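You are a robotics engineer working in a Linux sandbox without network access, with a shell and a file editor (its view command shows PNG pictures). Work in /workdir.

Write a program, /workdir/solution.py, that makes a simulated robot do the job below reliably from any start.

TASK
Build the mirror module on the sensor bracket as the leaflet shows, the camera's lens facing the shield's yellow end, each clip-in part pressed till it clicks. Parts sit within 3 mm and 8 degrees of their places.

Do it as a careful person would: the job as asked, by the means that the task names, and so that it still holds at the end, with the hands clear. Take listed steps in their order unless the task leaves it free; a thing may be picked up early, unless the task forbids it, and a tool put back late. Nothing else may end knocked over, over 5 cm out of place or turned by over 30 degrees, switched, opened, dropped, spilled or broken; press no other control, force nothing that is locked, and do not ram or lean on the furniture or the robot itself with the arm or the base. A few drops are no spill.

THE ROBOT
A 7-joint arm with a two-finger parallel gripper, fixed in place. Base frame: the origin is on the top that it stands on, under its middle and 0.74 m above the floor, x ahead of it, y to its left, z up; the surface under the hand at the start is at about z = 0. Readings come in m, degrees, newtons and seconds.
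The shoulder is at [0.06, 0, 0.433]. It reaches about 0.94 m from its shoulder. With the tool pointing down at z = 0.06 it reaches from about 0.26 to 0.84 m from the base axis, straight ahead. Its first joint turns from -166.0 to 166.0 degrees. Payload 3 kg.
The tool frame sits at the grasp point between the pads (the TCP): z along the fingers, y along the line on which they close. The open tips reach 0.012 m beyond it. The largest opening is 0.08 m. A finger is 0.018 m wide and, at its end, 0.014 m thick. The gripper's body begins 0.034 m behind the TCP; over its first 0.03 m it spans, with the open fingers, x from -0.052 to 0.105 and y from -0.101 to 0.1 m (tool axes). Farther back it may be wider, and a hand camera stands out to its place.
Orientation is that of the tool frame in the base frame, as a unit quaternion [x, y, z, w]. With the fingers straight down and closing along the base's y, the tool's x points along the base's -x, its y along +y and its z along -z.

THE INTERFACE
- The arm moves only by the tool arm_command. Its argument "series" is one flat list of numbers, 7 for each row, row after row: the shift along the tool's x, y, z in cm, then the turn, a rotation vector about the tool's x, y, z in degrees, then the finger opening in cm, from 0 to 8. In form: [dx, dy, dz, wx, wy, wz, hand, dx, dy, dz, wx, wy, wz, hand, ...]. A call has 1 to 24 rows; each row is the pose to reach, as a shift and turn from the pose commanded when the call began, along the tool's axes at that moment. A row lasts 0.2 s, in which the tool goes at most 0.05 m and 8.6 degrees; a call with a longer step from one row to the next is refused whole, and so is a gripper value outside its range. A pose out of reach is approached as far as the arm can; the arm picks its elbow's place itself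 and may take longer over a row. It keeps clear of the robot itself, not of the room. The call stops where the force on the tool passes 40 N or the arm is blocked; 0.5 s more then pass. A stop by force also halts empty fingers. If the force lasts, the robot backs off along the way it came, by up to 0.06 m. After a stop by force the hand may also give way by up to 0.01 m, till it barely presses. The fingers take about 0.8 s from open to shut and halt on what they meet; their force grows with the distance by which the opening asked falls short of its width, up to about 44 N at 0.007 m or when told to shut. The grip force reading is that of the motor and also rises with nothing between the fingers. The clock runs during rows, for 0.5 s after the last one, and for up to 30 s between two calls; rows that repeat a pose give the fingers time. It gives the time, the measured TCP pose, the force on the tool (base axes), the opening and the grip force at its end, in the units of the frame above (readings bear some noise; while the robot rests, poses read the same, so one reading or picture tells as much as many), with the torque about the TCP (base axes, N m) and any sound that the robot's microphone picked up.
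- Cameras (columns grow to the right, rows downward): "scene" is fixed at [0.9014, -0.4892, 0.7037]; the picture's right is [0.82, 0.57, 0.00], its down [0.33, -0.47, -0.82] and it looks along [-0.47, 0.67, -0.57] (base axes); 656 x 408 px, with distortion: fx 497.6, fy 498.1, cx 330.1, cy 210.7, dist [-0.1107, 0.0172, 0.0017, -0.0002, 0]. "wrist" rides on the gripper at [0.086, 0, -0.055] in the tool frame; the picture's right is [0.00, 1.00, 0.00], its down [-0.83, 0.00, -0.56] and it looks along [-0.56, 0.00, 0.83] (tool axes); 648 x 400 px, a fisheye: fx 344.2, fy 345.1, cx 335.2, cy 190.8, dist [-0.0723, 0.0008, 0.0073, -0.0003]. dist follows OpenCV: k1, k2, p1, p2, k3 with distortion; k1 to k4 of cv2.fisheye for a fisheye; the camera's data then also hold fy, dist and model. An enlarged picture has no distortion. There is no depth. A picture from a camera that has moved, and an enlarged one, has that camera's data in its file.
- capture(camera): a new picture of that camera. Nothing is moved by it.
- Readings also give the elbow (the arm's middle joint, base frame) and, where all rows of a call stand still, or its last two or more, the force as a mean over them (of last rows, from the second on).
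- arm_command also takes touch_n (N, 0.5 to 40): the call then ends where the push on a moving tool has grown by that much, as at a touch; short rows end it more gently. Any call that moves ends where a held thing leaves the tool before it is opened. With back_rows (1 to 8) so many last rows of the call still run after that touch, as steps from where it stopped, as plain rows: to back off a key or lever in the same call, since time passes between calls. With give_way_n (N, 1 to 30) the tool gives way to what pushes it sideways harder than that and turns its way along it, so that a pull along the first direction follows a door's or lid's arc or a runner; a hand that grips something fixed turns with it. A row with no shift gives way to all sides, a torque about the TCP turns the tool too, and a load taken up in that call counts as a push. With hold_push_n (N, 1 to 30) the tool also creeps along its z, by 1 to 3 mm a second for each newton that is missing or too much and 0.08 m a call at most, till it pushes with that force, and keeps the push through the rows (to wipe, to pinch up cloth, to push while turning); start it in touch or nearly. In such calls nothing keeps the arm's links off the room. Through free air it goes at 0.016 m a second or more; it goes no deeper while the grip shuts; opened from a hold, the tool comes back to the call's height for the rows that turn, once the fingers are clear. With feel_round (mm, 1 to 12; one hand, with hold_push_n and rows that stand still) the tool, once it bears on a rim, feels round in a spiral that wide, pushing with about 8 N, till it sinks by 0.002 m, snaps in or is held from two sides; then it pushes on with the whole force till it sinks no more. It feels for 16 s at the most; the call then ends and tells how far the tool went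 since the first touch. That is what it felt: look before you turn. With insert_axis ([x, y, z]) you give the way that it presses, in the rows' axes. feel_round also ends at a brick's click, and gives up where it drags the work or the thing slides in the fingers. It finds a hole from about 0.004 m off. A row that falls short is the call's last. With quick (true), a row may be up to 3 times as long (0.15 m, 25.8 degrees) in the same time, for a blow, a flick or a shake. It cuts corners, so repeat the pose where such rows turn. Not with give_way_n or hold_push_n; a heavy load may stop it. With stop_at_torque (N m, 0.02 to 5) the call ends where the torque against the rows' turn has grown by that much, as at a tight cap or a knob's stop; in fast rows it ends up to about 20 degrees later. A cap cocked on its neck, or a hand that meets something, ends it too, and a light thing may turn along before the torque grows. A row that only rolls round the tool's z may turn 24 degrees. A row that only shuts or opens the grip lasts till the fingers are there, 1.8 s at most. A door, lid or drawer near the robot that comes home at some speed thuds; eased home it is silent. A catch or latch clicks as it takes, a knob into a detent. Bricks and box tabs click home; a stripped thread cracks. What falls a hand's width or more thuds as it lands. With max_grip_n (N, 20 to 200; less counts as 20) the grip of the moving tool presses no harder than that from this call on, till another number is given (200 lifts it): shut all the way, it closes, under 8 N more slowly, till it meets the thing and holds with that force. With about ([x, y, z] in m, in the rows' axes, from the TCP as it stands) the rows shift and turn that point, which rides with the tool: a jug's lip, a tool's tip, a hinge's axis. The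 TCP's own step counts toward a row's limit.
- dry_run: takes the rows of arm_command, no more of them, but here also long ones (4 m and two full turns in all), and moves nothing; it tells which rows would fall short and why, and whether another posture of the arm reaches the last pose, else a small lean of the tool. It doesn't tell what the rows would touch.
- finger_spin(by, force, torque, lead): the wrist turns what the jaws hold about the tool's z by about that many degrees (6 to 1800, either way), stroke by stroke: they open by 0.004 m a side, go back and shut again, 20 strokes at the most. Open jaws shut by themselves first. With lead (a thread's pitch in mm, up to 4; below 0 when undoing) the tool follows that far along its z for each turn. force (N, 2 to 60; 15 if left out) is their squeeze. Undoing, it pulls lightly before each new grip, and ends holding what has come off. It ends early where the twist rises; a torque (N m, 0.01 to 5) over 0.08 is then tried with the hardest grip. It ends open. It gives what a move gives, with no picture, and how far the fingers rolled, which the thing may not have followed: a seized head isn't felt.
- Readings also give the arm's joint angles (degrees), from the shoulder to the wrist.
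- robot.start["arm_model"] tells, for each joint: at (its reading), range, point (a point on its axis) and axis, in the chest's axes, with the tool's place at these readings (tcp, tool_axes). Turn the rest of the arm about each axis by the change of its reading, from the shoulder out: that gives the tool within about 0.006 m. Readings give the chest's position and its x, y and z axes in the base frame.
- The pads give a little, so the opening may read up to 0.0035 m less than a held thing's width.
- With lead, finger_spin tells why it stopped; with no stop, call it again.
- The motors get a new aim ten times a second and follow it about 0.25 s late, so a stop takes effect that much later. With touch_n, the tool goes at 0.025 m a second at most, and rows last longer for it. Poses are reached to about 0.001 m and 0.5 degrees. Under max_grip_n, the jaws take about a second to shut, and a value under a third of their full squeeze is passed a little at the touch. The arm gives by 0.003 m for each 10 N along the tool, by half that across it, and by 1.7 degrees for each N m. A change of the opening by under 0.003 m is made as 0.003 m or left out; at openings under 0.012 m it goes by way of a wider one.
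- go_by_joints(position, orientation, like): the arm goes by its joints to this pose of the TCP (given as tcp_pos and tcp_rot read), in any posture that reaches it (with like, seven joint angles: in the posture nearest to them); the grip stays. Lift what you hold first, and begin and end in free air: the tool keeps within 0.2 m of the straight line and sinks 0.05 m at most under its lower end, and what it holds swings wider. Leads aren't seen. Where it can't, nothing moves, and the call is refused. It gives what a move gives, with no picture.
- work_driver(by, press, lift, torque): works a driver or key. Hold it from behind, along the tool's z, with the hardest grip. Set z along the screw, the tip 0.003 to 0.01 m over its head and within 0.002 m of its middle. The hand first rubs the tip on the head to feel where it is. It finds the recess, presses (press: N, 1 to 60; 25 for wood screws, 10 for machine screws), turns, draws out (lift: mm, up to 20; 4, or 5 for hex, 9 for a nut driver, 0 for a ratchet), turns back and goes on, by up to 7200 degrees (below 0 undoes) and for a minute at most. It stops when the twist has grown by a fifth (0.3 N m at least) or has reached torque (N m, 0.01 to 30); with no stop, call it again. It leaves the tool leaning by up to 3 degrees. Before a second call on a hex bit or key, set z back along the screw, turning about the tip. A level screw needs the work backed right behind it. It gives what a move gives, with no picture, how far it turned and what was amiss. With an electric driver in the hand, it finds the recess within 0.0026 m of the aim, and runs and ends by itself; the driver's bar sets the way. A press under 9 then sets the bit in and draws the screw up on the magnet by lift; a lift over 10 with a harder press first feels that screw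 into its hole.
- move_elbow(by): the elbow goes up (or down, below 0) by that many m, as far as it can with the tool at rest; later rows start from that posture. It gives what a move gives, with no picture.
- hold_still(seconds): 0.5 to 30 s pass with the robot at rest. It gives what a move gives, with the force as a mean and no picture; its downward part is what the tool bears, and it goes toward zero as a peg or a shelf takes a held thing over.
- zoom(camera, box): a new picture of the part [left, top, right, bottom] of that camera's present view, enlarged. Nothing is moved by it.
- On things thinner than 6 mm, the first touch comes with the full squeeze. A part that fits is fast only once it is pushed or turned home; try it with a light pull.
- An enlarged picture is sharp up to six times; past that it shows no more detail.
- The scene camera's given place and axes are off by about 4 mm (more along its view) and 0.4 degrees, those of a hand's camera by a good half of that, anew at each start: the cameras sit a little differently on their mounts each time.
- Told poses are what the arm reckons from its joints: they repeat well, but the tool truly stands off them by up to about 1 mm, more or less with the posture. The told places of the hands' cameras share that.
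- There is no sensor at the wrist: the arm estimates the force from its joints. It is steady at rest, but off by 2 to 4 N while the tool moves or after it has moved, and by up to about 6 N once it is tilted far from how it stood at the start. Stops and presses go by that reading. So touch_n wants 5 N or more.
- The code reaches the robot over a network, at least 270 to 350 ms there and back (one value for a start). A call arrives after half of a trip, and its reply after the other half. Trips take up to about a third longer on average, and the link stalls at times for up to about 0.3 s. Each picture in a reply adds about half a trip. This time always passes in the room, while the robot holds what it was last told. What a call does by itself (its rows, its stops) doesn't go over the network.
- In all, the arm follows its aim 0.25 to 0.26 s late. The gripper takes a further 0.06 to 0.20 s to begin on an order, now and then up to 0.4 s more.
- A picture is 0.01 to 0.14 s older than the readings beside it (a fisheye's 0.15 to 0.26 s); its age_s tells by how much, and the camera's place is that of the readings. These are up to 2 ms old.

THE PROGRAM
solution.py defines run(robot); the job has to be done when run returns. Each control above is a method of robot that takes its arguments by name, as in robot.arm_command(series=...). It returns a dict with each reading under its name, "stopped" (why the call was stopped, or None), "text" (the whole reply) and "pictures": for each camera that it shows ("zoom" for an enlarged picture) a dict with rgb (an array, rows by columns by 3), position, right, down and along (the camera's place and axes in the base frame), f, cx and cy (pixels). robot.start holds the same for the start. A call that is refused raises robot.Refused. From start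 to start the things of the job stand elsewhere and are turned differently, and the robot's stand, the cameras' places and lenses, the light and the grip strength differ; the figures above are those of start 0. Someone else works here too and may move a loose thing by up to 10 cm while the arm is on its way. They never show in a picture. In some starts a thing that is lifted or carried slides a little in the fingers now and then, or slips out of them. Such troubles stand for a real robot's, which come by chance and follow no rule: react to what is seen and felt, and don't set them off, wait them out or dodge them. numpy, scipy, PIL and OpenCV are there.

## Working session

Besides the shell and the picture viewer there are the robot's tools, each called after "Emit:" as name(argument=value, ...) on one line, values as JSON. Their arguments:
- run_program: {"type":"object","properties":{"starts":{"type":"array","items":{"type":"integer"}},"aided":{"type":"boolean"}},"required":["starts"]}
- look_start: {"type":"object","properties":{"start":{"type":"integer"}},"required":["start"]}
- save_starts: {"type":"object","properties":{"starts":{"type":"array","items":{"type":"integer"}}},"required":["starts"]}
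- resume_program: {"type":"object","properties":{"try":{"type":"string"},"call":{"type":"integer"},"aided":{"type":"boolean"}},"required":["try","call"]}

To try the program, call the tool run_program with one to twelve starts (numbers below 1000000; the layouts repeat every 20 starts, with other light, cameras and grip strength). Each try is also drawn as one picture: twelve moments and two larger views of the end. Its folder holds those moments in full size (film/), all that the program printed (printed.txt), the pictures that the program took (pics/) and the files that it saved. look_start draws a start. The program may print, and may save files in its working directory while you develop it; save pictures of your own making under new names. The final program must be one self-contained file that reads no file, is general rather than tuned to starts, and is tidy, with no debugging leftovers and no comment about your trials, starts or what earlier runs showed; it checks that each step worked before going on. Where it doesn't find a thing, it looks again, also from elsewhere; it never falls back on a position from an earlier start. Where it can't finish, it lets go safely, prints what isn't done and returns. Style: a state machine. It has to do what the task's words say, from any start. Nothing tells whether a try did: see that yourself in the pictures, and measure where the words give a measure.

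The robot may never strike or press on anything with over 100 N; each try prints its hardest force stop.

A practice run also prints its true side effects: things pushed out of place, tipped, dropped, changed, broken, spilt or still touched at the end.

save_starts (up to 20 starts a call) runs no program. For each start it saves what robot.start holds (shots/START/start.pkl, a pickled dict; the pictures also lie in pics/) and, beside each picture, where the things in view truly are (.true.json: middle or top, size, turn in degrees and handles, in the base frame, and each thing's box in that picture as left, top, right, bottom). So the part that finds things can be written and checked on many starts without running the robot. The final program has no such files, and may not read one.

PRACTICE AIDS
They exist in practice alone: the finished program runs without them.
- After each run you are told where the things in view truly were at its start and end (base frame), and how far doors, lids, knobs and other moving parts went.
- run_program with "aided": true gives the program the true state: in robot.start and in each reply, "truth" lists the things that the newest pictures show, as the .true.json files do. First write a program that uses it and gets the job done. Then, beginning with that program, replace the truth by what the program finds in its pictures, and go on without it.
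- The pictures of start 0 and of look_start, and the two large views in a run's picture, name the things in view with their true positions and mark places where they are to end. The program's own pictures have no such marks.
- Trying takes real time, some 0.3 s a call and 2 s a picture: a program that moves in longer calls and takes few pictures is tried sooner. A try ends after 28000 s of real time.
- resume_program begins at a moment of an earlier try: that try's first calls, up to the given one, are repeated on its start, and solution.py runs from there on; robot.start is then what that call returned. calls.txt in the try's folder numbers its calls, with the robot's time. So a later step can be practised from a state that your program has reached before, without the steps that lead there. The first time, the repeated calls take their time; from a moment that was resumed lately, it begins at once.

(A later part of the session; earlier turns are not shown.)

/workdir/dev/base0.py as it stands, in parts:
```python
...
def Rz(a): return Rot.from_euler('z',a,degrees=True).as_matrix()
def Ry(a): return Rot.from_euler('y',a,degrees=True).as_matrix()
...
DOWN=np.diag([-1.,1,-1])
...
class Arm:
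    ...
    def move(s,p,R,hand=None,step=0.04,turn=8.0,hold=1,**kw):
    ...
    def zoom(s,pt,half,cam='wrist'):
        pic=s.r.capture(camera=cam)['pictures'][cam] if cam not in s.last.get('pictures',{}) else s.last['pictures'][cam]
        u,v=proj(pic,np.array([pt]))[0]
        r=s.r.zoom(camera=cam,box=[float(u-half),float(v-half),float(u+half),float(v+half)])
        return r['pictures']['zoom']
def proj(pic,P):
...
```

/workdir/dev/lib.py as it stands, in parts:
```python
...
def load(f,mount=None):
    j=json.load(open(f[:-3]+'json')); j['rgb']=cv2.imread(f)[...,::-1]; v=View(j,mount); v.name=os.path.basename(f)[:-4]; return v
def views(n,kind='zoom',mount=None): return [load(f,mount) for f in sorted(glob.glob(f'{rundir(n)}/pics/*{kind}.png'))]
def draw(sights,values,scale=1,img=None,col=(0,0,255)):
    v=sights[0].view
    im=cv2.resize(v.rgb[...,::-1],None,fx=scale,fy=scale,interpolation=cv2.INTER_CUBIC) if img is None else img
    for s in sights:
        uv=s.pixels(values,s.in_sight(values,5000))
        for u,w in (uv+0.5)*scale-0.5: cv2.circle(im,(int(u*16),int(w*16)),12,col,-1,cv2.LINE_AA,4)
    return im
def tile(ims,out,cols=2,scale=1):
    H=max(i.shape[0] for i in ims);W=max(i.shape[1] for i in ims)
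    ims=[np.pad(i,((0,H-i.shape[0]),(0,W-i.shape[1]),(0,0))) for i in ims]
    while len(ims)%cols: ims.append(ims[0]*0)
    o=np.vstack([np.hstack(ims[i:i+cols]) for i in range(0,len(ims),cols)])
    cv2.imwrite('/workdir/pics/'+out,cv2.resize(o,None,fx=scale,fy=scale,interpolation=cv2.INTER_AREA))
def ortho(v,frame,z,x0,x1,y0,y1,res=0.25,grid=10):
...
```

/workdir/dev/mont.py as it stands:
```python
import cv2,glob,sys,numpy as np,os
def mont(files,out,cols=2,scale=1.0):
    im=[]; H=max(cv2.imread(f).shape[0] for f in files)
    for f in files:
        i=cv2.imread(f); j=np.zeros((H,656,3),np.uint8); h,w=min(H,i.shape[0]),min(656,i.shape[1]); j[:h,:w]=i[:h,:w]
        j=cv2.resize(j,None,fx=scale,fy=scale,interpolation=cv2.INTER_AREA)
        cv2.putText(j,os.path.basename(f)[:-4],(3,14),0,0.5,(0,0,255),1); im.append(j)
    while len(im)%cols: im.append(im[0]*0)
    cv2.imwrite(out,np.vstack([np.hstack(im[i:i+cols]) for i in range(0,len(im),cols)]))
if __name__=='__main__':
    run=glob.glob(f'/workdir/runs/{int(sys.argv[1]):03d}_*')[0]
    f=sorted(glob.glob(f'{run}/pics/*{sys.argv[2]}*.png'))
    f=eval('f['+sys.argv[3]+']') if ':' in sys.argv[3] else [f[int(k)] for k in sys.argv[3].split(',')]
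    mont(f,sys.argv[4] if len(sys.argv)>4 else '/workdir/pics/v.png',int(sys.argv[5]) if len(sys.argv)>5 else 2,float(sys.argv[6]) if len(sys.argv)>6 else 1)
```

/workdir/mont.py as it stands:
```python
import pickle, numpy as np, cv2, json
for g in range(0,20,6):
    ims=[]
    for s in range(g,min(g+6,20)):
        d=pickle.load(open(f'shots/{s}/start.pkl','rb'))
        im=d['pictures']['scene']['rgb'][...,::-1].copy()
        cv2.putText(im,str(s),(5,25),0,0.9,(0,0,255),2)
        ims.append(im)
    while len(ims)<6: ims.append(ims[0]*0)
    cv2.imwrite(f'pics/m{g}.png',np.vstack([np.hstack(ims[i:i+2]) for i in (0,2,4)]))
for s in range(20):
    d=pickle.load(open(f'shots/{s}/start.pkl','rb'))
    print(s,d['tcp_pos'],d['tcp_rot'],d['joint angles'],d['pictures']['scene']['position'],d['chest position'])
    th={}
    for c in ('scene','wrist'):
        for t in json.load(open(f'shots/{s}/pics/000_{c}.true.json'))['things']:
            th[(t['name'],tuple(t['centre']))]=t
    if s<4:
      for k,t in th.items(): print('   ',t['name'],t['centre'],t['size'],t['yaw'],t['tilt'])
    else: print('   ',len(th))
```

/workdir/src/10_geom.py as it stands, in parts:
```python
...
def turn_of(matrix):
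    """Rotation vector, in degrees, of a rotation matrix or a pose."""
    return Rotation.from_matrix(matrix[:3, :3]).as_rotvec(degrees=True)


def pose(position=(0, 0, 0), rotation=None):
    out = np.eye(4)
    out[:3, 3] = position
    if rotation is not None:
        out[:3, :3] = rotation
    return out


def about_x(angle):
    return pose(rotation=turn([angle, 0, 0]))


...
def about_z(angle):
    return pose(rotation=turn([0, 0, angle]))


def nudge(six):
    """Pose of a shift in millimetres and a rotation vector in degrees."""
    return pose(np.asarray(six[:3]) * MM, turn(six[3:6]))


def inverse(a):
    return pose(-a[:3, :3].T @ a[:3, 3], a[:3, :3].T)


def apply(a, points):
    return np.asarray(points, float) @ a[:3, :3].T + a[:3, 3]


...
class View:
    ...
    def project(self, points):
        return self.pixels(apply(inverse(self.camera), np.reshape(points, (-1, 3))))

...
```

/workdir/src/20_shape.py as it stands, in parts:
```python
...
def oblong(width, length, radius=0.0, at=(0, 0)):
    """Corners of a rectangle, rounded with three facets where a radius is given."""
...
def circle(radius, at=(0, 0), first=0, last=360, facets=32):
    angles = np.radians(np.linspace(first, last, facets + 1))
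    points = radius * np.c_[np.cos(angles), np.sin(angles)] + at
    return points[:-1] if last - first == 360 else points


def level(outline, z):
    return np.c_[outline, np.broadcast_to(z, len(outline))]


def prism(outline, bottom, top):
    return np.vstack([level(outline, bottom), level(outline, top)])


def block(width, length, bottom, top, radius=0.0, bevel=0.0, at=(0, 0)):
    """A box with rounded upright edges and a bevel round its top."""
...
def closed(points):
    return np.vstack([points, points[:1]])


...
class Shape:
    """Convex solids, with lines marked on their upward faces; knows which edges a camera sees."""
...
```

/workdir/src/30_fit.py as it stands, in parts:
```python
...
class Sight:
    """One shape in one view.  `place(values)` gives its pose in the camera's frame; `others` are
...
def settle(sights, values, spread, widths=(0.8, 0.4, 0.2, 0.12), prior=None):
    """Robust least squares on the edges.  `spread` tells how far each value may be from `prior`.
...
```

```bash
cd /workdir && cat >> dev/lib.py <<'E'
class DimSight(Sight):
    """values = [... , dims deltas]; basis: d corners / d dim"""
    def __init__(s,view,shape,place,basis,n0,**k):
        super().__init__(view,shape,place,**k); s.basis=basis; s.n0=n0
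    def pixels(s,values,index):
        c=s.shape.corners+np.tensordot(values[s.n0:s.n0+len(s.basis)],s.basis,1) if len(s.basis) else s.shape.corners
        e=s.shape.ends[index];f=s.shape.share[index]
        return s.view.pixels(apply(s.place(values),c[e[:,0]]*(1-f)+c[e[:,1]]*f))
def dimfit(build,dims,free,V,placer,vals,spread,widths,step=1.2,dspread=2,others=()):
    vals=np.array(vals,float);n0=len(vals)
    def corners(d):
        so,ma=build(d); return np.vstack([*so,*ma])*MM
    for w in widths:
        sh=Shape(*build(dims),step=step)
        basis=np.array([(corners({**dims,k:dims[k]+0.01})-corners(dims))/0.01 for k in free])
        S=[DimSight(v,sh,placer(v,i),basis,n0,others=others) for i,v in enumerate(V)]
        x,share=settle(S,np.r_[vals,np.zeros(len(free))],np.r_[spread,np.full(len(free),dspread)],(w,))
        vals=x[:n0]
        for k,d in zip(free,x[n0:]): dims[k]+=d
    sh=Shape(*build(dims),step=step)
    print('share %.2f'%share,vals[:12],{k:round(float(dims[k]),2) for k in free})
    return vals,[Sight(v,sh,placer(v,i),others=others) for i,v in enumerate(V)]
E
cat > dev/t2.py <<'E'
exec(open('/workdir/dev/lib.py').read())
V=views(5)[:32]
def build(d):
    return [block(d['gw'],d['gl'],0,d['gz']),block(d['w'],d['l'],d['z']-d['t'],d['z'],d['r'],at=(0,d['y0']))],[closed(level(circle(d['dr'],(d['dx'],d['dy'])),d['z']))]
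dims=dict(gw=220,gl=222,gz=8,w=162,l=195,z=20,t=2,r=14,y0=0,dr=12,dx=45,dy=49)
B0=pose((0.4376,0.2736,0))
def B(x): return B0@nudge([x[0],x[1],0,0,0,x[2]])
placer=lambda v,i:(lambda x:inverse(v.told@nudge(x[3:9]))@B(x))
x,S=dimfit(build,dims,list(dims),V[::4],placer,np.zeros(9),[10,10,5,3,3,3,.3,.3,.3],(2,2,1.5,1,1,.6,.4,.4),step=2)
x,S=dimfit(build,dims,list(dims),V,placer,x,[10,10,5,3,3,3,.3,.3,.3],(.5,.4,.3,.3,.2),step=2)
pickle.dump((x,B(x)),open('/workdir/dev/cal0.pk','wb'))
M=nudge(x[3:9])
for v in V: v.camera=v.told@M
tile([ortho(V[12],B(x),dims['z']+5,-115,115,-115,115,0.25)],'a.png',1)
tile([draw([S[k]],x) for k in (0,8,1,18)],'b.png')
E
time python3 dev/t2.py
```

```text
share 0.85 [ 2.97   1.211 -0.035 -1.783  1.035  0.27  -0.101 -0.139  0.034] {'gw': 219.96, 'gl': 224.31, 'gz': 9.58, 'w': 160.92, 'l': 193.02, 'z': 21.31, 't': 0.52, 'r': 14.18, 'y0': -0.03, 'dr': 12.05, 'dx': 43.51, 'dy': 48.53}
share 0.80 [ 2.945  1.29  -0.031 -1.745  1.247  2.101 -0.036 -0.159  0.02 ] {'gw': 218.93, 'gl': 223.13, 'gz': 9.22, 'w': 159.73, 'l': 191.66, 'z': 21.42, 't': 0.42, 'r': 14.02, 'y0': 0.04, 'dr': 11.99, 'dx': 43.21, 'dy': 48.2}
real	0m2.873s
user	0m3.671s
sys	0m0.511s
```

View /workdir/pics/a.png

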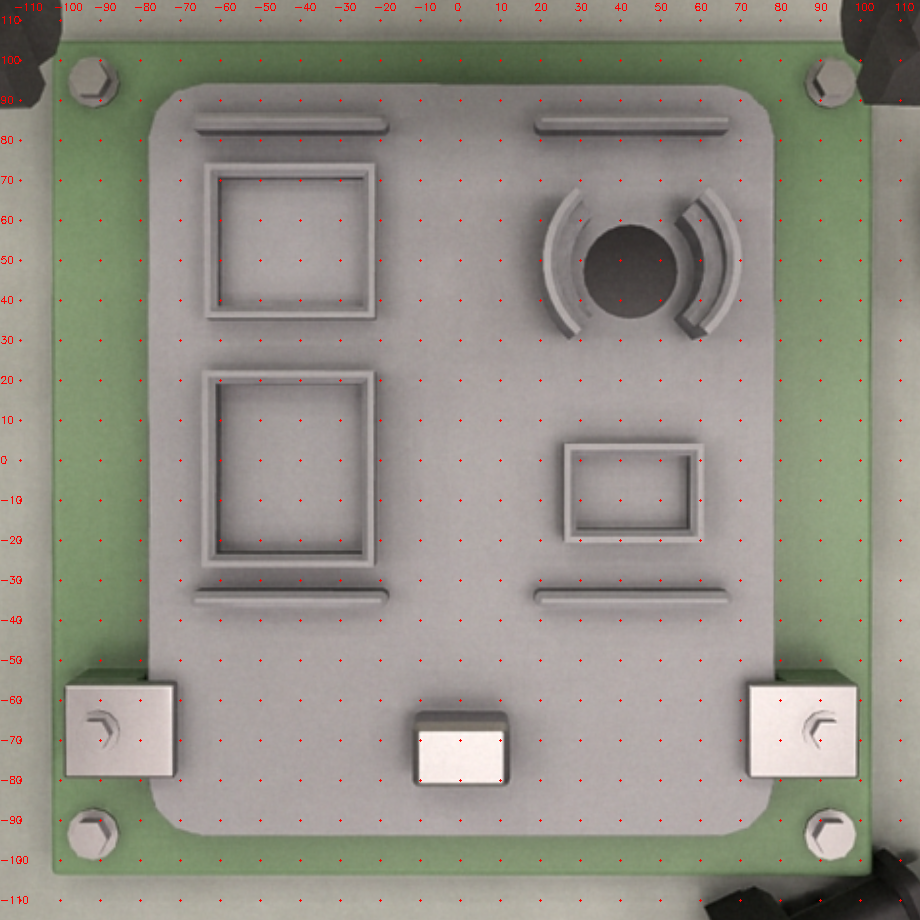

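```bash
cd /workdir && cat > dev/t3.py <<'E'
exec(open('/workdir/dev/lib.py').read())
V=views(5)[:32]
def pocket(w,l,at,z,d,h):
    rings=[(d['wall'],0),(d['wall'],h),(d['ch'],h),(0,h-d['cz']),(0,0)]
    c=np.array([level(oblong(w+2*o,l+2*o,0,at),z+k) for o,k in rings])
    return [np.vstack([c[:,k],c[:,(k+1)%4]]) for k in range(4)]
def build(d):
    z=d['z']
    so=[block(d['gw'],d['gl'],0,d['gz']),block(d['w'],d['l'],z-d['t'],z,d['r'])]
    so+=pocket(d['cw'],d['cl'],(d['cx'],d['cy']),z,d,d['chh'])+pocket(d['sw'],d['sl'],(d['sx'],d['sy']),z,d,d['sh'])+pocket(d['hw'],d['hl'],(d['hx'],d['hy']),z,d,d['hh'])
    so+=[block(d['rw'],d['rl'],z,z+d['rh'],1.4,d['rb'],(sx*d['rx'],y)) for sx in(-1,1) for y in (d['ry0'],d['ry1'])]
    so+=[block(d['bw'],d['bl'],z,z+d['bh'],2.5,d['bb'],(0,d['by']))]
    so+=[block(d['kw'],d['kl'],z,z+d['kh'],at=(sx*d['kx'],d['ky'])) for sx in (-1,1)]
    c=(d['dx'],d['dy'])
    ma=[closed(level(circle(d['dr'],c),z))]
    for a in (0,180):
        ma+=[level(circle(r,c,a-48,a+48,8),z+d['ah']) for r in (d['ao'],d['ai'])]
    return so,ma
dims=dict(gw=219,gl=223,gz=9.2,w=160,l=192,z=21.4,t=1.5,r=14,dr=12,dx=43.2,dy=48.2,wall=3,ch=1.5,cz=1.5,
 cw=37.3,cl=43,cx=-43,cy=-2,chh=5,sw=37,sl=33,sx=-43,sy=55,sh=5,hw=29,hl=19,hx=43,hy=-8,hh=5,
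 rw=49,rl=4,rh=6,rb=1.2,rx=43,ry0=-34,ry1=84,bw=24,bl=16,bh=10,bb=1.5,by=-72,kw=28,kl=24,kh=5,kx=86,ky=-68,ah=18,ao=24,ai=22)
x0,Bc=pickle.load(open('/workdir/dev/cal0.pk','rb'))
def B(x): return Bc@nudge([x[0],x[1],0,0,0,x[2]])
placer=lambda v,i:(lambda x:inverse(pose(x[9+i//4*3:12+i//4*3]*MM)@v.told@nudge(x[3:9]))@B(x))
x=np.r_[0,0,0,x0[3:9],np.zeros(24)]
x,S=dimfit(build,dims,[k for k in dims if k not in('t',)],V,placer,x,[10,10,5,3,3,3,.3,.3,.3]+[.15]*24,(.6,.6,.5,.4,.3,.3,.2,.2,.15,.15,.1,.1),step=2,dspread=1)
print(x[9:].reshape(-1,3))
pickle.dump((x,B(x)),open('/workdir/dev/cal1.pk','wb'))
tile([draw([S[k]],x) for k in (2,3,1,18)],'b.png')
E
time python3 dev/t3.py
```

```text
share 0.79 [ 0.125  0.091 -0.031 -1.556  1.37   2.328 -0.057 -0.203  0.035  0.064  0.354  0.161] {'gw': 218.81, 'gl': 222.64, 'gz': 9.47, 'w': 158.92, 'l': 190.9, 'z': 22.14, 'r': 13.73, 'dr': 11.99, 'dx': 42.84, 'dy': 47.86, 'wall': 3.02, 'ch': 1.47, 'cz': 1.58, 'cw': 36.48, 'cl': 42.51, 'cx': -42.85, 'cy': -2.01, 'chh': 7.09, 'sw': 36.48, 'sl': 32.52, 'sx': -42.87, 'sy': 54.83, 'sh': 5.09, 'hw': 28.51, 'hl': 18.52, 'hx': 42.84, 'hy': -7.99, 'hh': 6.14, 'rw': 49.02, 'rl': 3.1, 'rh': 5.57, 'rb': -0.01, 'rx': 42.86, 'ry0': -34.95, 'ry1': 83.85, 'bw': 24.09, 'bl': 16.09, 'bh': 11.11, 'bb': 1.84, 'by': -71.79, 'kw': 26.59, 'kl': 22.34, 'kh': 4.98, 'kx': 85.01, 'ky': -67.38, 'ah': 18.08, 'ao': 23.52, 'ai': 21.75}
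[[ 0.064  0.354  0.161]
 [-0.2   -0.07  -0.159]
 [ 0.19  -0.055  0.014]
 [-0.035 -0.185  0.064]
 [ 0.316 -0.031  0.272]
 [-0.479 -0.005  0.028]
 [ 0.27  -0.011 -0.121]
 [-0.124  0.003 -0.263]]
real	0m13.054s
user	0m14.698s
sys	0m0.512s
```

View /workdir/pics/b.png

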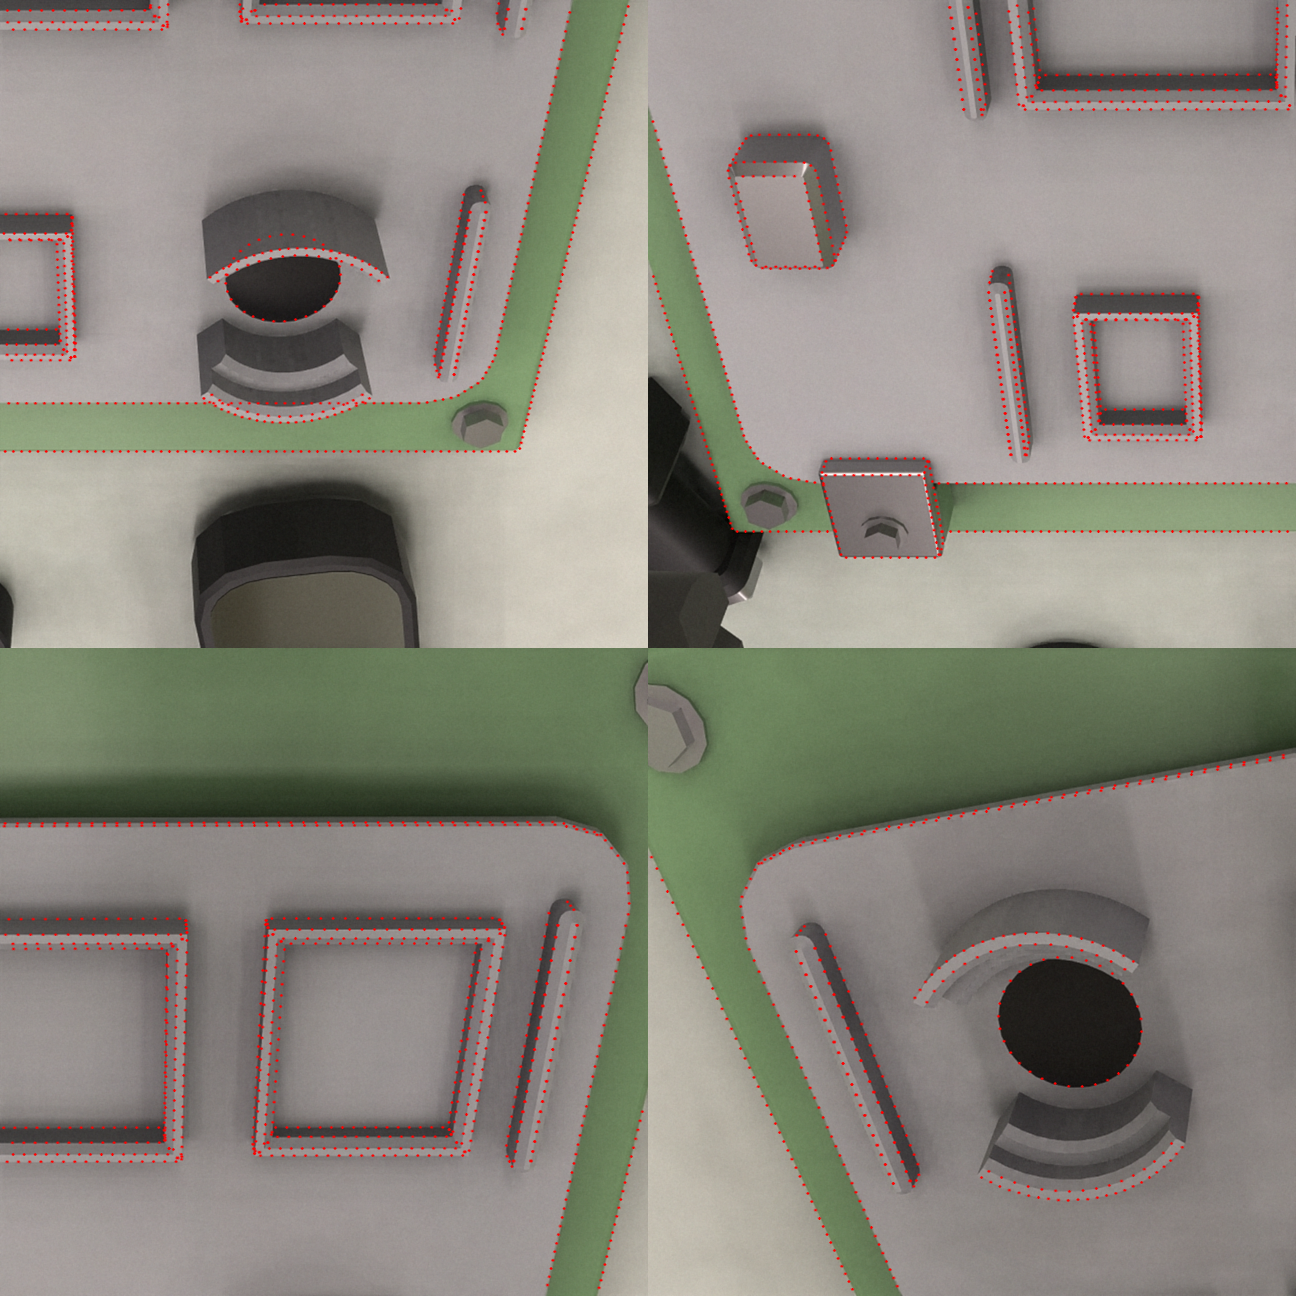

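```bash
cd /workdir && python3 - <<'E'
s=open('dev/t3.py').read()
s=s.replace("block(d['gw'],d['gl'],0,d['gz']),block(d['w'],d['l'],z-d['t'],z,d['r'])","block(d['gw'],d['gl'],0,d['gz'],0,d['gb']),block(d['w'],d['l'],z-d['t'],z,d['r'],d['pb'])")
s=s.replace("x0,Bc=","dims.update(gw=220,gl=224,gz=10,gb=.8,pb=.5,t=3,z=22,dx=43,dy=48,cw=36.6,cl=42.6,sw=36.6,sl=32.6,hw=28.6,hl=18.6,chh=7,hh=6,ry0=-35,rl=4,rh=7,rb=1.3,bh=11,bb=1.9,kw=26,kl=22,kx=85,ky=-67.5,ao=23.5,ai=21.8)\nx0,Bc=")
s=s.replace("[k for k in dims if k not in('t',)]","'gw gl gz gb pb t z w l r rw rl rh rb ry0 ry1 bw bl bh bb by kw kl kh kx ky ah ao ai cz'.split()")
s=s.replace("(.6,.6,.5,.4,.3,.3,.2,.2,.15,.15,.1,.1)","(.5,.4,.3,.3,.2,.2,.15,.15,.1,.1)").replace("dspread=1","dspread=.1")
s=s.replace("tile([draw([S[k]],x) for k in (2,3,1,18)],'b.png')","tile([draw([S[k]],x,2)[a:a+500,b:b+600] for k,a,b in ((1,280,690),(18,300,100))],'b.png')")
open('dev/t3.py','w').write(s)
E
python3 dev/t3.py
cat > dev/t4.py <<'E'
exec(open('/workdir/dev/lib.py').read())
x,Bc=pickle.load(open('/workdir/dev/cal1.pk','rb'))
M=nudge(x[3:9])
V=views(5,mount=M)
def fit(name,build,dims,free,VV,T0,six=False,widths=(1.2,1,.8,.6,.5,.4,.3,.3,.2,.2,.15,.15,.1,.1),step=1.0):
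    n=len(VV)
    def P(x): return T0@nudge(x[:6])
    placer=lambda v,i:(lambda x:inverse(pose(x[6+i*3:9+i*3]*MM)@v.camera)@P(x))
    spread=([2,2,.01,.01,.01,2] if not six else [2,2,2,2,2,2])+[.08]*(3*n)
    sh=Shape(*build(dims),step=step); x=np.zeros(6+3*n)
    S=[Sight(v,sh,placer(v,i)) for i,v in enumerate(VV)]
    x,_=settle(S,x,spread,(2,1.5,1,.7,.5))
    print(name);x,S=dimfit(build,dims,free,VV,placer,x,spread,widths,step=step,dspread=.3)
    print('   pose',P(x)[:3,3]*1000,turn_of(P(x)))
    return [draw([s],x) for s in S]
def at(x,y,yaw): return pose((x,y,0))@about_z(yaw)
def rod(r,y0,y1,z): return np.array([[a,y,b+z] for y in (y0,y1) for a,b in circle(r,facets=20)])
def cam(d):
    return [block(d['w'],d['l'],0,d['h'],d['r'],d['b']),rod(d['lr'],21,d['ly'],d['lz'])]+[block(d['fw'],d['fl'],d['h'],d['h']+d['fh'],at=(k*d['fp'],d['fy'])) for k in range(-2,3)],[closed(level(oblong(d['mw'],d['ml'],0,(0,d['my'])),d['h']+.2))]
ims=[]
d=dict(w=36,l=42,h=20,r=2,b=1,lr=6,ly=29,lz=13,fw=1.8,fl=24,fh=2,fp=6,fy=-4,mw=24,ml=8,my=15)
ims+=fit('camera',cam,d,list(d),V[32:38],at(.329,.084,33)@pose((0,-.004,0)))[::4]
def hum(d): return [block(d['w'],d['l'],0,d['h'],d['r'],d['b'])],[closed(level(oblong(d['mw'],d['ml'],0,(k*d['p'],0)),d['h']+.1)) for k in range(-2,3)]
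d=dict(w=28,l=18,h=17,r=2,b=1,mw=2,ml=10,p=4)
ims+=fit('hum',hum,d,list(d),V[48:52],at(.65,.139,-119))[:1]
def puck(d): return [np.vstack([prism(circle(d['r']),0,d['h']-d['b']),level(circle(d['r']-d['b']),d['h'])])],([closed(level(circle(d['m']),d['h']+.1))] if 'm' in d else [])
d=dict(r=20,h=16,b=1,m=14); ims+=fit('light',puck,d,list(d),V[44:48],at(.623,.239,0))[:1]
d=dict(r=16,h=12,b=1); ims+=fit('lens',puck,d,list(d),V[52:56],at(.592,-.004,0))[:1]
def cover(d): return [block(d['w'],d['l'],0,d['h'],d['r'],d['b'])],[closed(level(oblong(d['mw'],d['ml'],0,(0,k*d['p']+d['y'])),d['h']+.1)) for k in range(-3,4)]
d=dict(w=56,l=130,h=36,r=4,b=2,mw=32,ml=2,p=9,y=0); ims+=fit('cover',cover,d,list(d),V[60:64],at(.198,.287,-71),step=2)[:1]
def head(d): return [block(d['w'],d['l'],0,d['h'],d['r'],d['b'])],[closed(level(oblong(d['mw'],d['ml'],d['mr']),d['h']+.1))]
d=dict(w=210,l=56,h=26,r=22,b=2,mw=202,ml=48,mr=19); ims+=fit('head',head,d,list(d),V[56:60],at(.675,.349,-170),step=2.5)[1:2]
def shield(d):
    o=oblong(d['w'],d['l']); y=oblong(d['yw'],d['yl'],0,(0,d['yy']))
    return [np.vstack([level(o,0),level(o,np.where(o[:,1]<0,d['h0'],d['h1']))]),np.vstack([level(y,d['h1']+2),level(y,np.where(y[:,1]<d['yy'],d['y0'],d['y1']))])],[]
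d=dict(w=36,l=32,h0=20,h1=10,yw=30,yl=6,yy=-13,y0=22,y1=22); ims+=fit('shield',shield,d,list(d),V[64:68],at(.208,.146,-179))[::2]
tile(ims,'a.png',3,.8)
E
python3 dev/t4.py
```

```text
share 0.80 [ 0.128  0.039 -0.024 -1.592  1.397  1.529 -0.054 -0.197  0.03   0.084  0.361  0.152] {'gw': 219.57, 'gl': 223.38, 'gz': 9.42, 'gb': 0.02, 'pb': 0.24, 't': 3.41, 'z': 22.22, 'w': 159.84, 'l': 191.79, 'r': 14.03, 'rw': 49.17, 'rl': 4.07, 'rh': 7.05, 'rb': 1.5, 'ry0': -34.61, 'ry1': 84.61, 'bw': 24.17, 'bl': 16.15, 'bh': 11.09, 'bb': 1.84, 'by': -72.01, 'kw': 26.36, 'kl': 22.4, 'kh': 4.99, 'kx': 85.17, 'ky': -67.59, 'ah': 18.09, 'ao': 23.59, 'ai': 21.82, 'cz': 1.51}
[[ 0.084  0.361  0.152]
 [-0.204 -0.08  -0.109]
 [ 0.196 -0.078  0.03 ]
 [-0.03  -0.2    0.103]
 [ 0.277 -0.015  0.238]
 [-0.475 -0.021  0.051]
 [ 0.285  0.016 -0.145]
 [-0.134  0.016 -0.289]]
camera
share 0.79 [ 0.06  -0.26   0.     0.002 -0.002 -0.521  0.058  0.046 -0.053 -0.097  0.059 -0.008] {'w': 35.96, 'l': 41.94, 'h': 22.55, 'r': 2.14, 'b': 0.99, 'lr': 6.48, 'ly': 28.97, 'lz': 15.11, 'fw': 1.63, 'fl': 25.22, 'fh': -0.22, 'fp': 6.04, 'fy': -4.54, 'mw': 24.09, 'ml': 8.17, 'my': 14.97}
   pose [331.37   80.459   0.   ] [ 0.002 -0.001 32.479]
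hum
share 0.91 [-0.472  0.706  0.001 -0.     0.001  0.433 -0.093  0.156 -0.039 -0.229 -0.344 -0.047] {'w': 28.03, 'l': 18.01, 'h': 17.4, 'r': 2.07, 'b': 0.99, 'mw': 2.14, 'ml': 10.14, 'p': 4.0}
   pose [650.847 139.071   0.001] [   0.001    0.001 -118.567]
light
share 0.88 [ 0.395  0.148  0.     0.001 -0.     0.895 -0.022  0.044 -0.    -0.084 -0.176 -0.029] {'r': 20.0, 'h': 16.57, 'b': 1.01, 'm': 14.05}
   pose [623.395 239.148   0.   ] [ 0.001 -0.     0.895]
lens
share 0.86 [ 0.515  0.055  0.001  0.    -0.001  0.464  0.046  0.008  0.032 -0.174 -0.041 -0.025] {'r': 16.0, 'h': 12.44, 'b': 1.0}
   pose [592.515  -3.945   0.001] [ 0.    -0.001  0.464]
cover
share 0.74 [ 0.407  1.39   0.001  0.003  0.001 -0.112  0.027 -0.     0.019 -0.019 -0.134 -0.059] {'w': 56.01, 'l': 129.97, 'h': 36.15, 'r': 4.22, 'b': 2.98, 'mw': 32.06, 'ml': 0.0, 'p': 9.58, 'y': -0.1}
   pose [199.447 287.068   0.001] [  0.003  -0.001 -71.112]
head
share 0.79 [-0.5   -0.44   0.    -0.     0.001 -0.456  0.007  0.06  -0.042 -0.04  -0.023  0.005] {'w': 210.12, 'l': 56.14, 'h': 26.39, 'r': 20.2, 'b': 1.62, 'mw': 202.18, 'ml': 48.2, 'mr': 15.51}
   pose [675.416 349.52    0.   ] [   0.002    0.001 -170.456]
shield
share 0.36 [-0.826 -0.5    0.    -0.    -0.    -0.295 -0.028  0.007  0.028 -0.092 -0.017  0.012] {'w': 36.15, 'l': 32.05, 'h0': 18.48, 'h1': 8.61, 'yw': 30.48, 'yl': 6.75, 'yy': -12.0, 'y0': 21.78, 'y1': 21.77}
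   pose [208.817 146.515   0.   ] [  -0.       0.    -179.295]
```

View /workdir/pics/a.png

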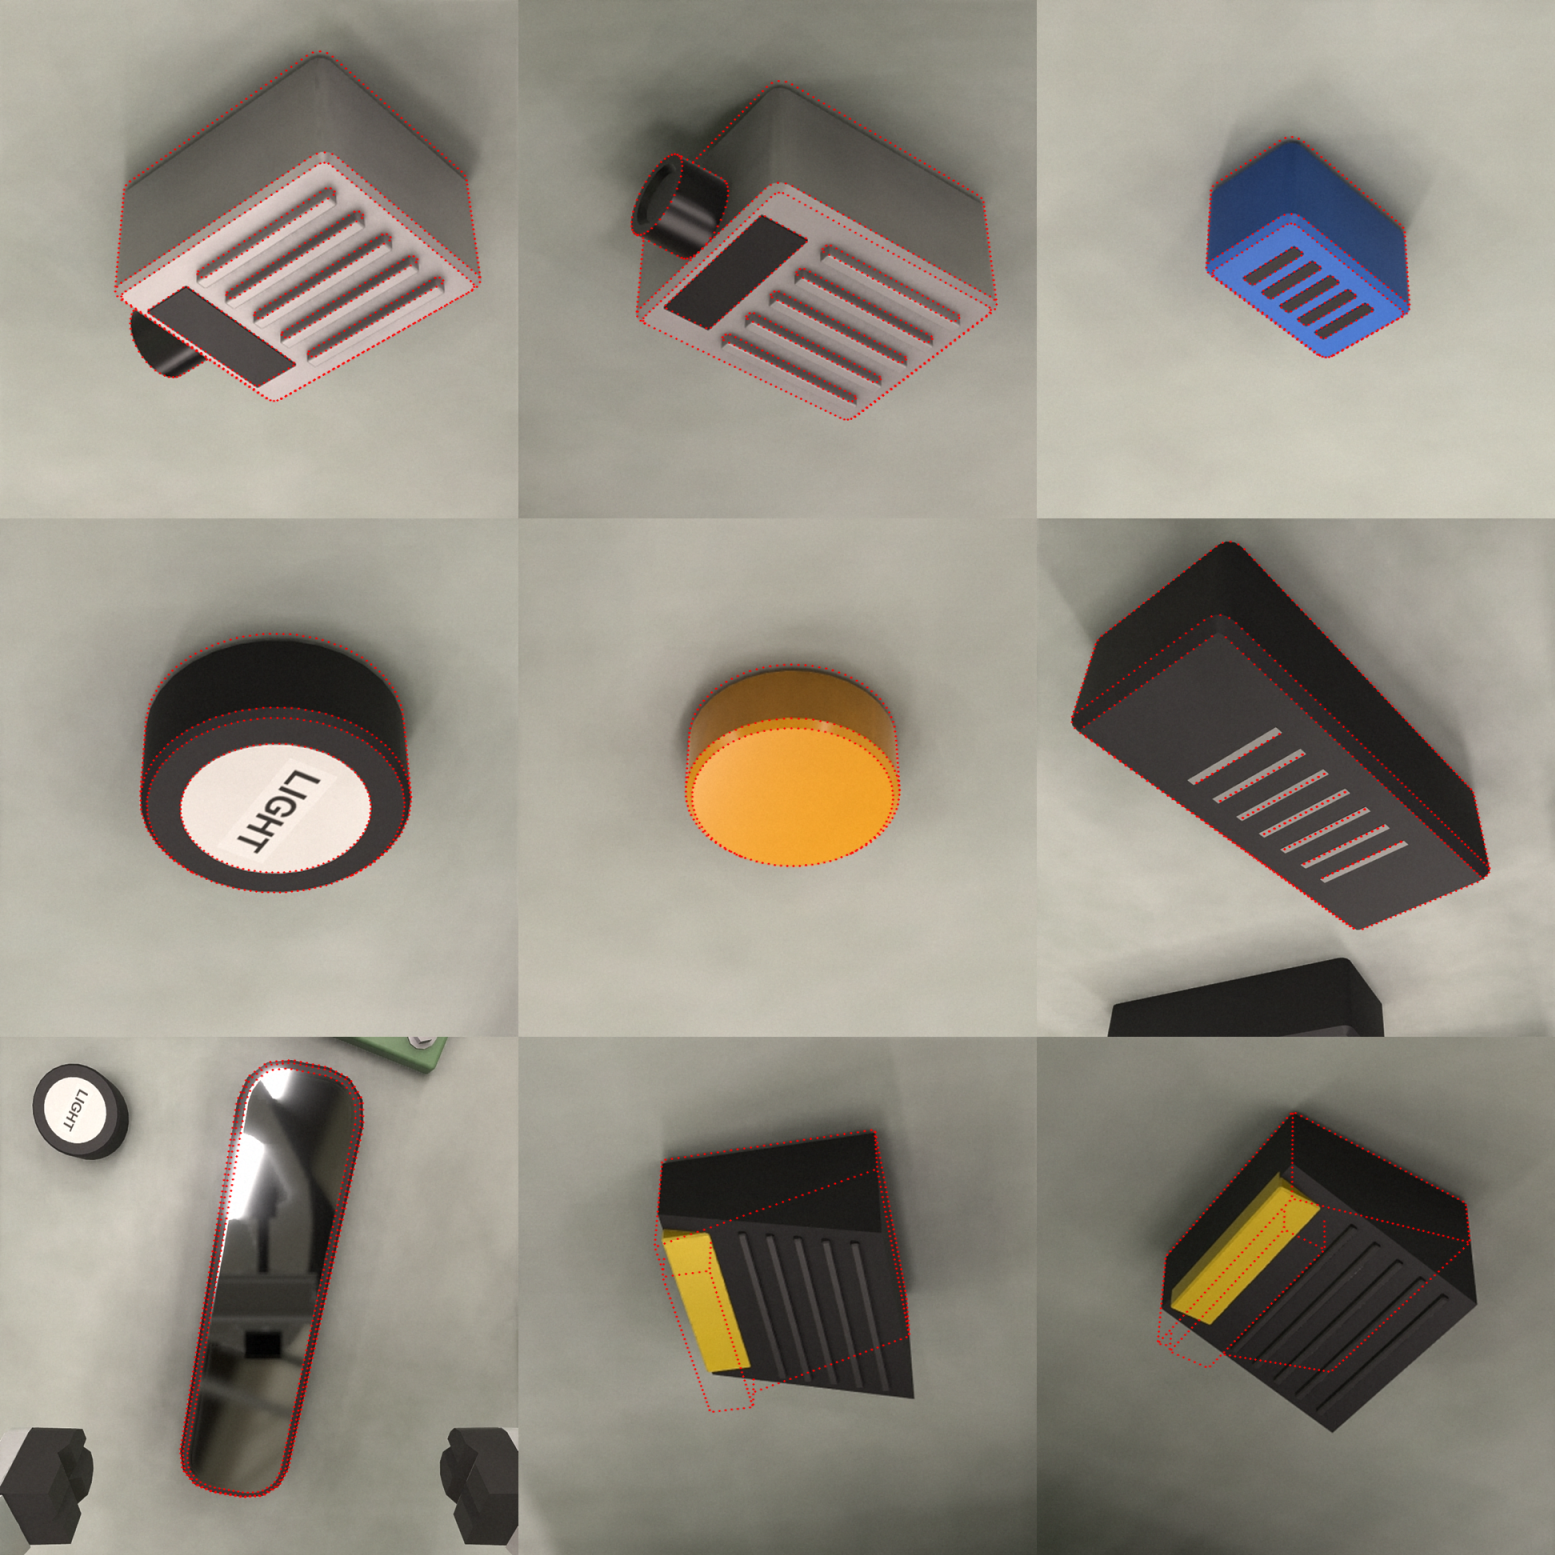

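```bash
cd /workdir && python3 - <<'E'
s=open('dev/t4.py').read()
s=s[:s.index('ims=[]')]+'''
def bb(w,l,z0,z1,r,b,b0): return np.vstack([block(w,l,z0+b0,z1,r,b),level(oblong(w-2*b0,l-2*b0,max(r-b0,.3)),z0)])
def cam(d):
    return [bb(d['w'],d['l'],0,d['h'],d['r'],d['b'],d['b0']),rod(d['lr'],21,d['ly'],d['lz'])]+[block(d['fw'],d['fl'],d['h'],d['h']+d['fh'],at=(k*d['fp'],d['fy'])) for k in range(-2,3)],[closed(level(oblong(d['mw'],d['ml'],0,(0,d['my'])),d['h']+.2))]
ims=[]
d=dict(w=36,l=42,h=22.3,r=2,b=1,b0=1,lr=6.5,ly=29,lz=15,fw=1.6,fl=25,fh=1.8,fp=6,fy=-4.5,mw=24,ml=8,my=15)
W=(.5,.4,.3,.3,.2,.2,.15,.15,.1,.1)
ims+=fit('camera',cam,d,list(d),V[32:38],at(.3314,.0805,32.5),widths=W)[4:5]
def cover(d): return [block(d['w'],d['l'],0,d['h'],d['r'],d['b'])],[closed(level(oblong(d['mw'],d['ml'],0,(0,k*d['p']+d['y'])),d['h']+.1)) for k in range(-3,4)]
d=dict(w=56,l=130,h=36,r=4,b=3,mw=32,ml=2,p=10,y=0); ims+=fit('cover',cover,d,list(d),V[60:64],at(.1994,.287,-71),step=2,widths=W)[:1]
def shield(d):
    o=oblong(d['w'],d['l']); y=oblong(d['yw'],d['yl'],0,(0,d['yy']))
    top=lambda y:d['h0']+(y+16)/32*(d['h1']-d['h0'])
    ribs=[]
    for k in range(5):
        r=oblong(d['rw'],d['rl'],0,(0,d['ry']+k*d['rp'])); ribs.append(np.vstack([level(r,top(r[:,1])),level(r,top(d['ry']+k*d['rp'])+d['rh'])]))
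    return [np.vstack([level(o,0),level(o,top(o[:,1]))]),np.vstack([level(y,top(y[:,1])),level(y,np.where(y[:,1]<d['yy'],d['y0'],d['y1']))])]+ribs,[]
d=dict(w=36,l=32,h0=12,h1=22,yw=30,yl=6,yy=-12.5,y0=15,y1=15,rw=30,rl=1,ry=-4,rp=4,rh=.8); ims+=fit('shield',shield,d,list(d),V[64:68],at(.2088,.1465,-179.3))[:3]
def stem(d):
    return [block(d['w'],d['l'],0,d['z1']),block(d['w'],d['l'],d['z1'],d['z2'],d['r2'],d['b2']),block(d['nw'],d['nl'],d['z2'],d['z3'],d['nr']),bb(d['cw'],d['cl'],d['z3'],d['z4'],d['cr'],d['cb'],d['cb0']),block(d['tw'],d['tl'],d['z4'],d['z5'],d['tr'],d['tb'])],[]
d=dict(w=34,l=26,z1=11,z2=17,r2=2,b2=3,nw=18,nl=16,nr=5,z3=48,cw=26,cl=20,z4=53,cr=4,cb=.3,cb0=1,tw=16,tl=12,z5=61,tr=2,tb=1.5)
for sg in (1,-1):
    T=pose((.542,.148,.012))@about_z(114)@about_x(93*sg)@pose((0,0,-.0305))
    print(sg,V[39].project(apply(T,[[0,0,.061]])))
T=pose((.542,.148,.012))@about_z(114)@about_x(93)@pose((0,0,-.0305))
o=fit('stem',stem,d,list(d),V[38:44],T,six=True); ims+=[o[0],o[1],o[3],o[4]]
tile(ims,'a.png',3,.8)
'''
open('dev/t5.py','w').write(s)
E
python3 dev/t5.py
```

```text
camera
share 0.80 [ 0.012 -0.033  0.     0.     0.    -0.     0.066  0.116 -0.079 -0.177 -0.012  0.029] {'w': 35.95, 'l': 41.96, 'h': 22.63, 'r': 2.14, 'b': 1.0, 'b0': 0.76, 'lr': 6.38, 'ly': 28.98, 'lz': 15.28, 'fw': 1.62, 'fl': 24.92, 'fh': 1.76, 'fp': 5.98, 'fy': -4.27, 'mw': 24.08, 'ml': 8.17, 'my': 14.97}
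   pose [331.428  80.478   0.   ] [ 0.   0.  32.5]
cover
share 0.97 [-0.041  0.086  0.001  0.002  0.001 -0.114  0.029  0.021  0.017 -0.028 -0.141 -0.046] {'w': 55.99, 'l': 129.96, 'h': 36.22, 'r': 4.22, 'b': 2.98, 'mw': 32.17, 'ml': 2.54, 'p': 10.0, 'y': -0.12}
   pose [199.467 287.067   0.001] [  0.002  -0.    -71.114]
shield
share 0.89 [ 0.066 -0.022  0.002 -0.     0.001  0.003  0.127 -0.035 -0.098 -0.159 -0.087  0.002] {'w': 36.14, 'l': 32.17, 'h0': 11.32, 'h1': 21.24, 'yw': 30.07, 'yl': 7.05, 'yy': -12.65, 'y0': 13.3, 'y1': 13.51, 'rw': 31.83, 'rl': 0.87, 'ry': -4.05, 'rp': 4.02, 'rh': 0.72}
   pose [208.734 146.521   0.002] [   0.001    0.    -179.297]
1 [[325.37   58.149]]
-1 [[359.95  549.798]]
stem
share 0.70 [-0.018  0.273  0.438 -0.266 -0.449  0.044 -0.025 -0.091  0.082 -0.137  0.176  0.018] {'w': 33.63, 'l': 25.69, 'z1': 11.15, 'z2': 18.07, 'r2': 1.98, 'b2': 3.02, 'nw': 18.0, 'nl': 15.86, 'nr': 4.74, 'z3': 48.07, 'cw': 25.98, 'cl': 21.18, 'z4': 52.09, 'cr': 3.59, 'cb': 0.03, 'cb0': -0.04, 'tw': 16.01, 'tl': 12.04, 'z5': 61.07, 'tr': 1.92, 'tb': 1.82}
   pose [514.595 135.779  13.846] [58.094 88.657 84.544]
```

View /workdir/pics/a.png

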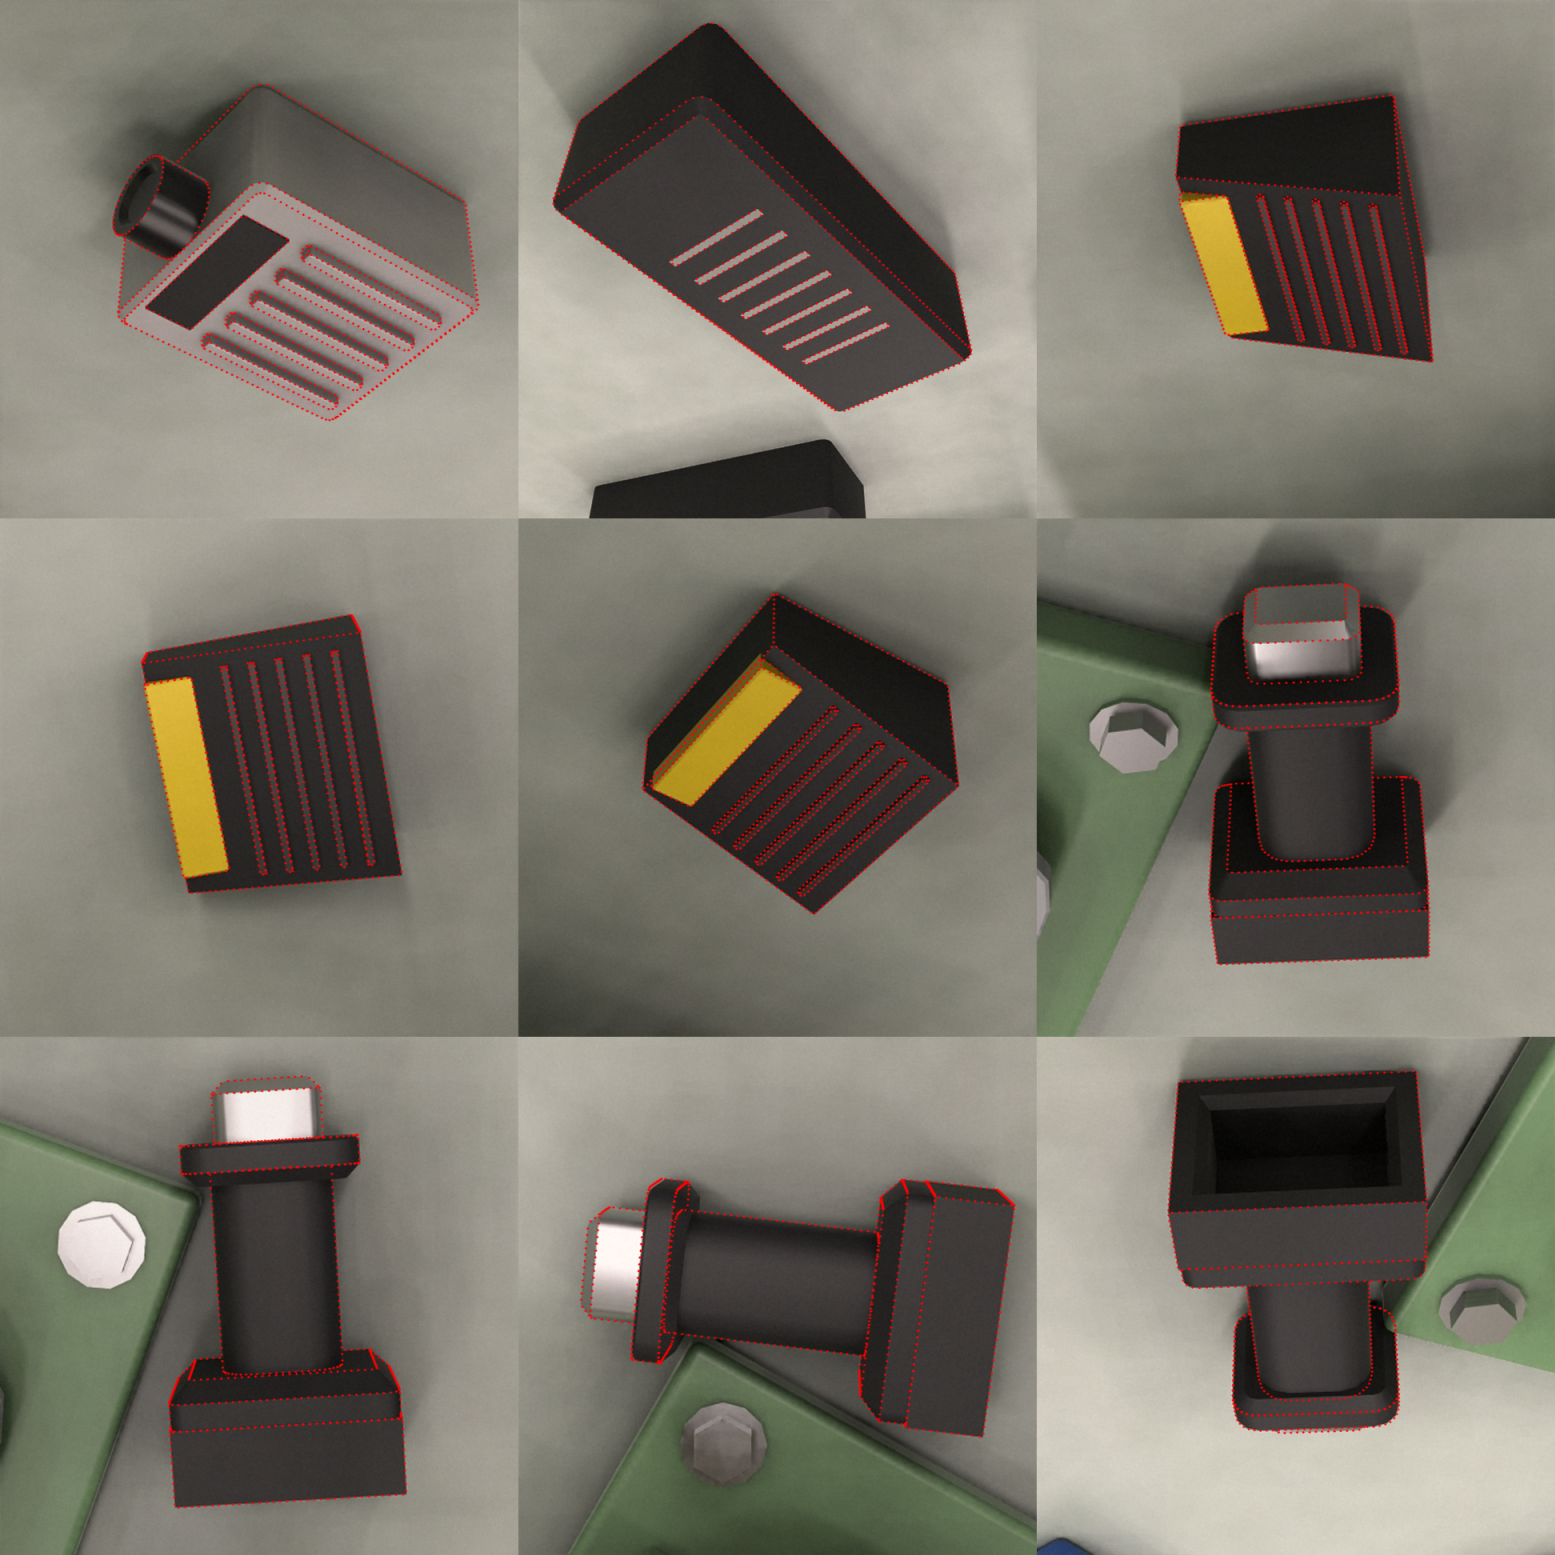

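```bash
cd /workdir
cat dev/base0.py > solution.py; cat >> solution.py <<'E'
def run(robot):
    a=Arm(robot)
    r=a.move([0.3,0.25,0.3],DOWN)
    for yaw,tilt,hand in ((35,0,8),(125,0,8),(125,0,2),(80,-50,2),(-55,0,0)):
        p=np.array([0.62,-0.1,0.2]);R=Rz(yaw)@DOWN@Ry(tilt)
        r=a.move(p,R,hand=hand,hold=5); print(p,a.p,r['stopped'],r['grip_width'],a.q)
        pic=robot.capture(camera='scene')['pictures']['scene']
        for c,h in ((p+R@[0.02,0,-0.07],170),(p+R@[0.0,0,-0.02],80)):
            u,v=proj(pic,np.array([c]))[0]
            robot.zoom(camera='scene',box=[float(x) for x in (u-h,v-h*.62,u+h,v+h*.62)])
        robot.zoom(camera='wrist',box=[170,130,500,400])
    robot.zoom(camera='scene',box=[10,120,270,280])
    for q in ([0,0,0,130,0,40,0],[30,10,0,120,0,50,-100]):
        r=robot.go_by_joints(position=[0.5,0.0,0.3],orientation=[0,1,0,0],like=q); print(r['text'])
E
```

```text
(no output)
```

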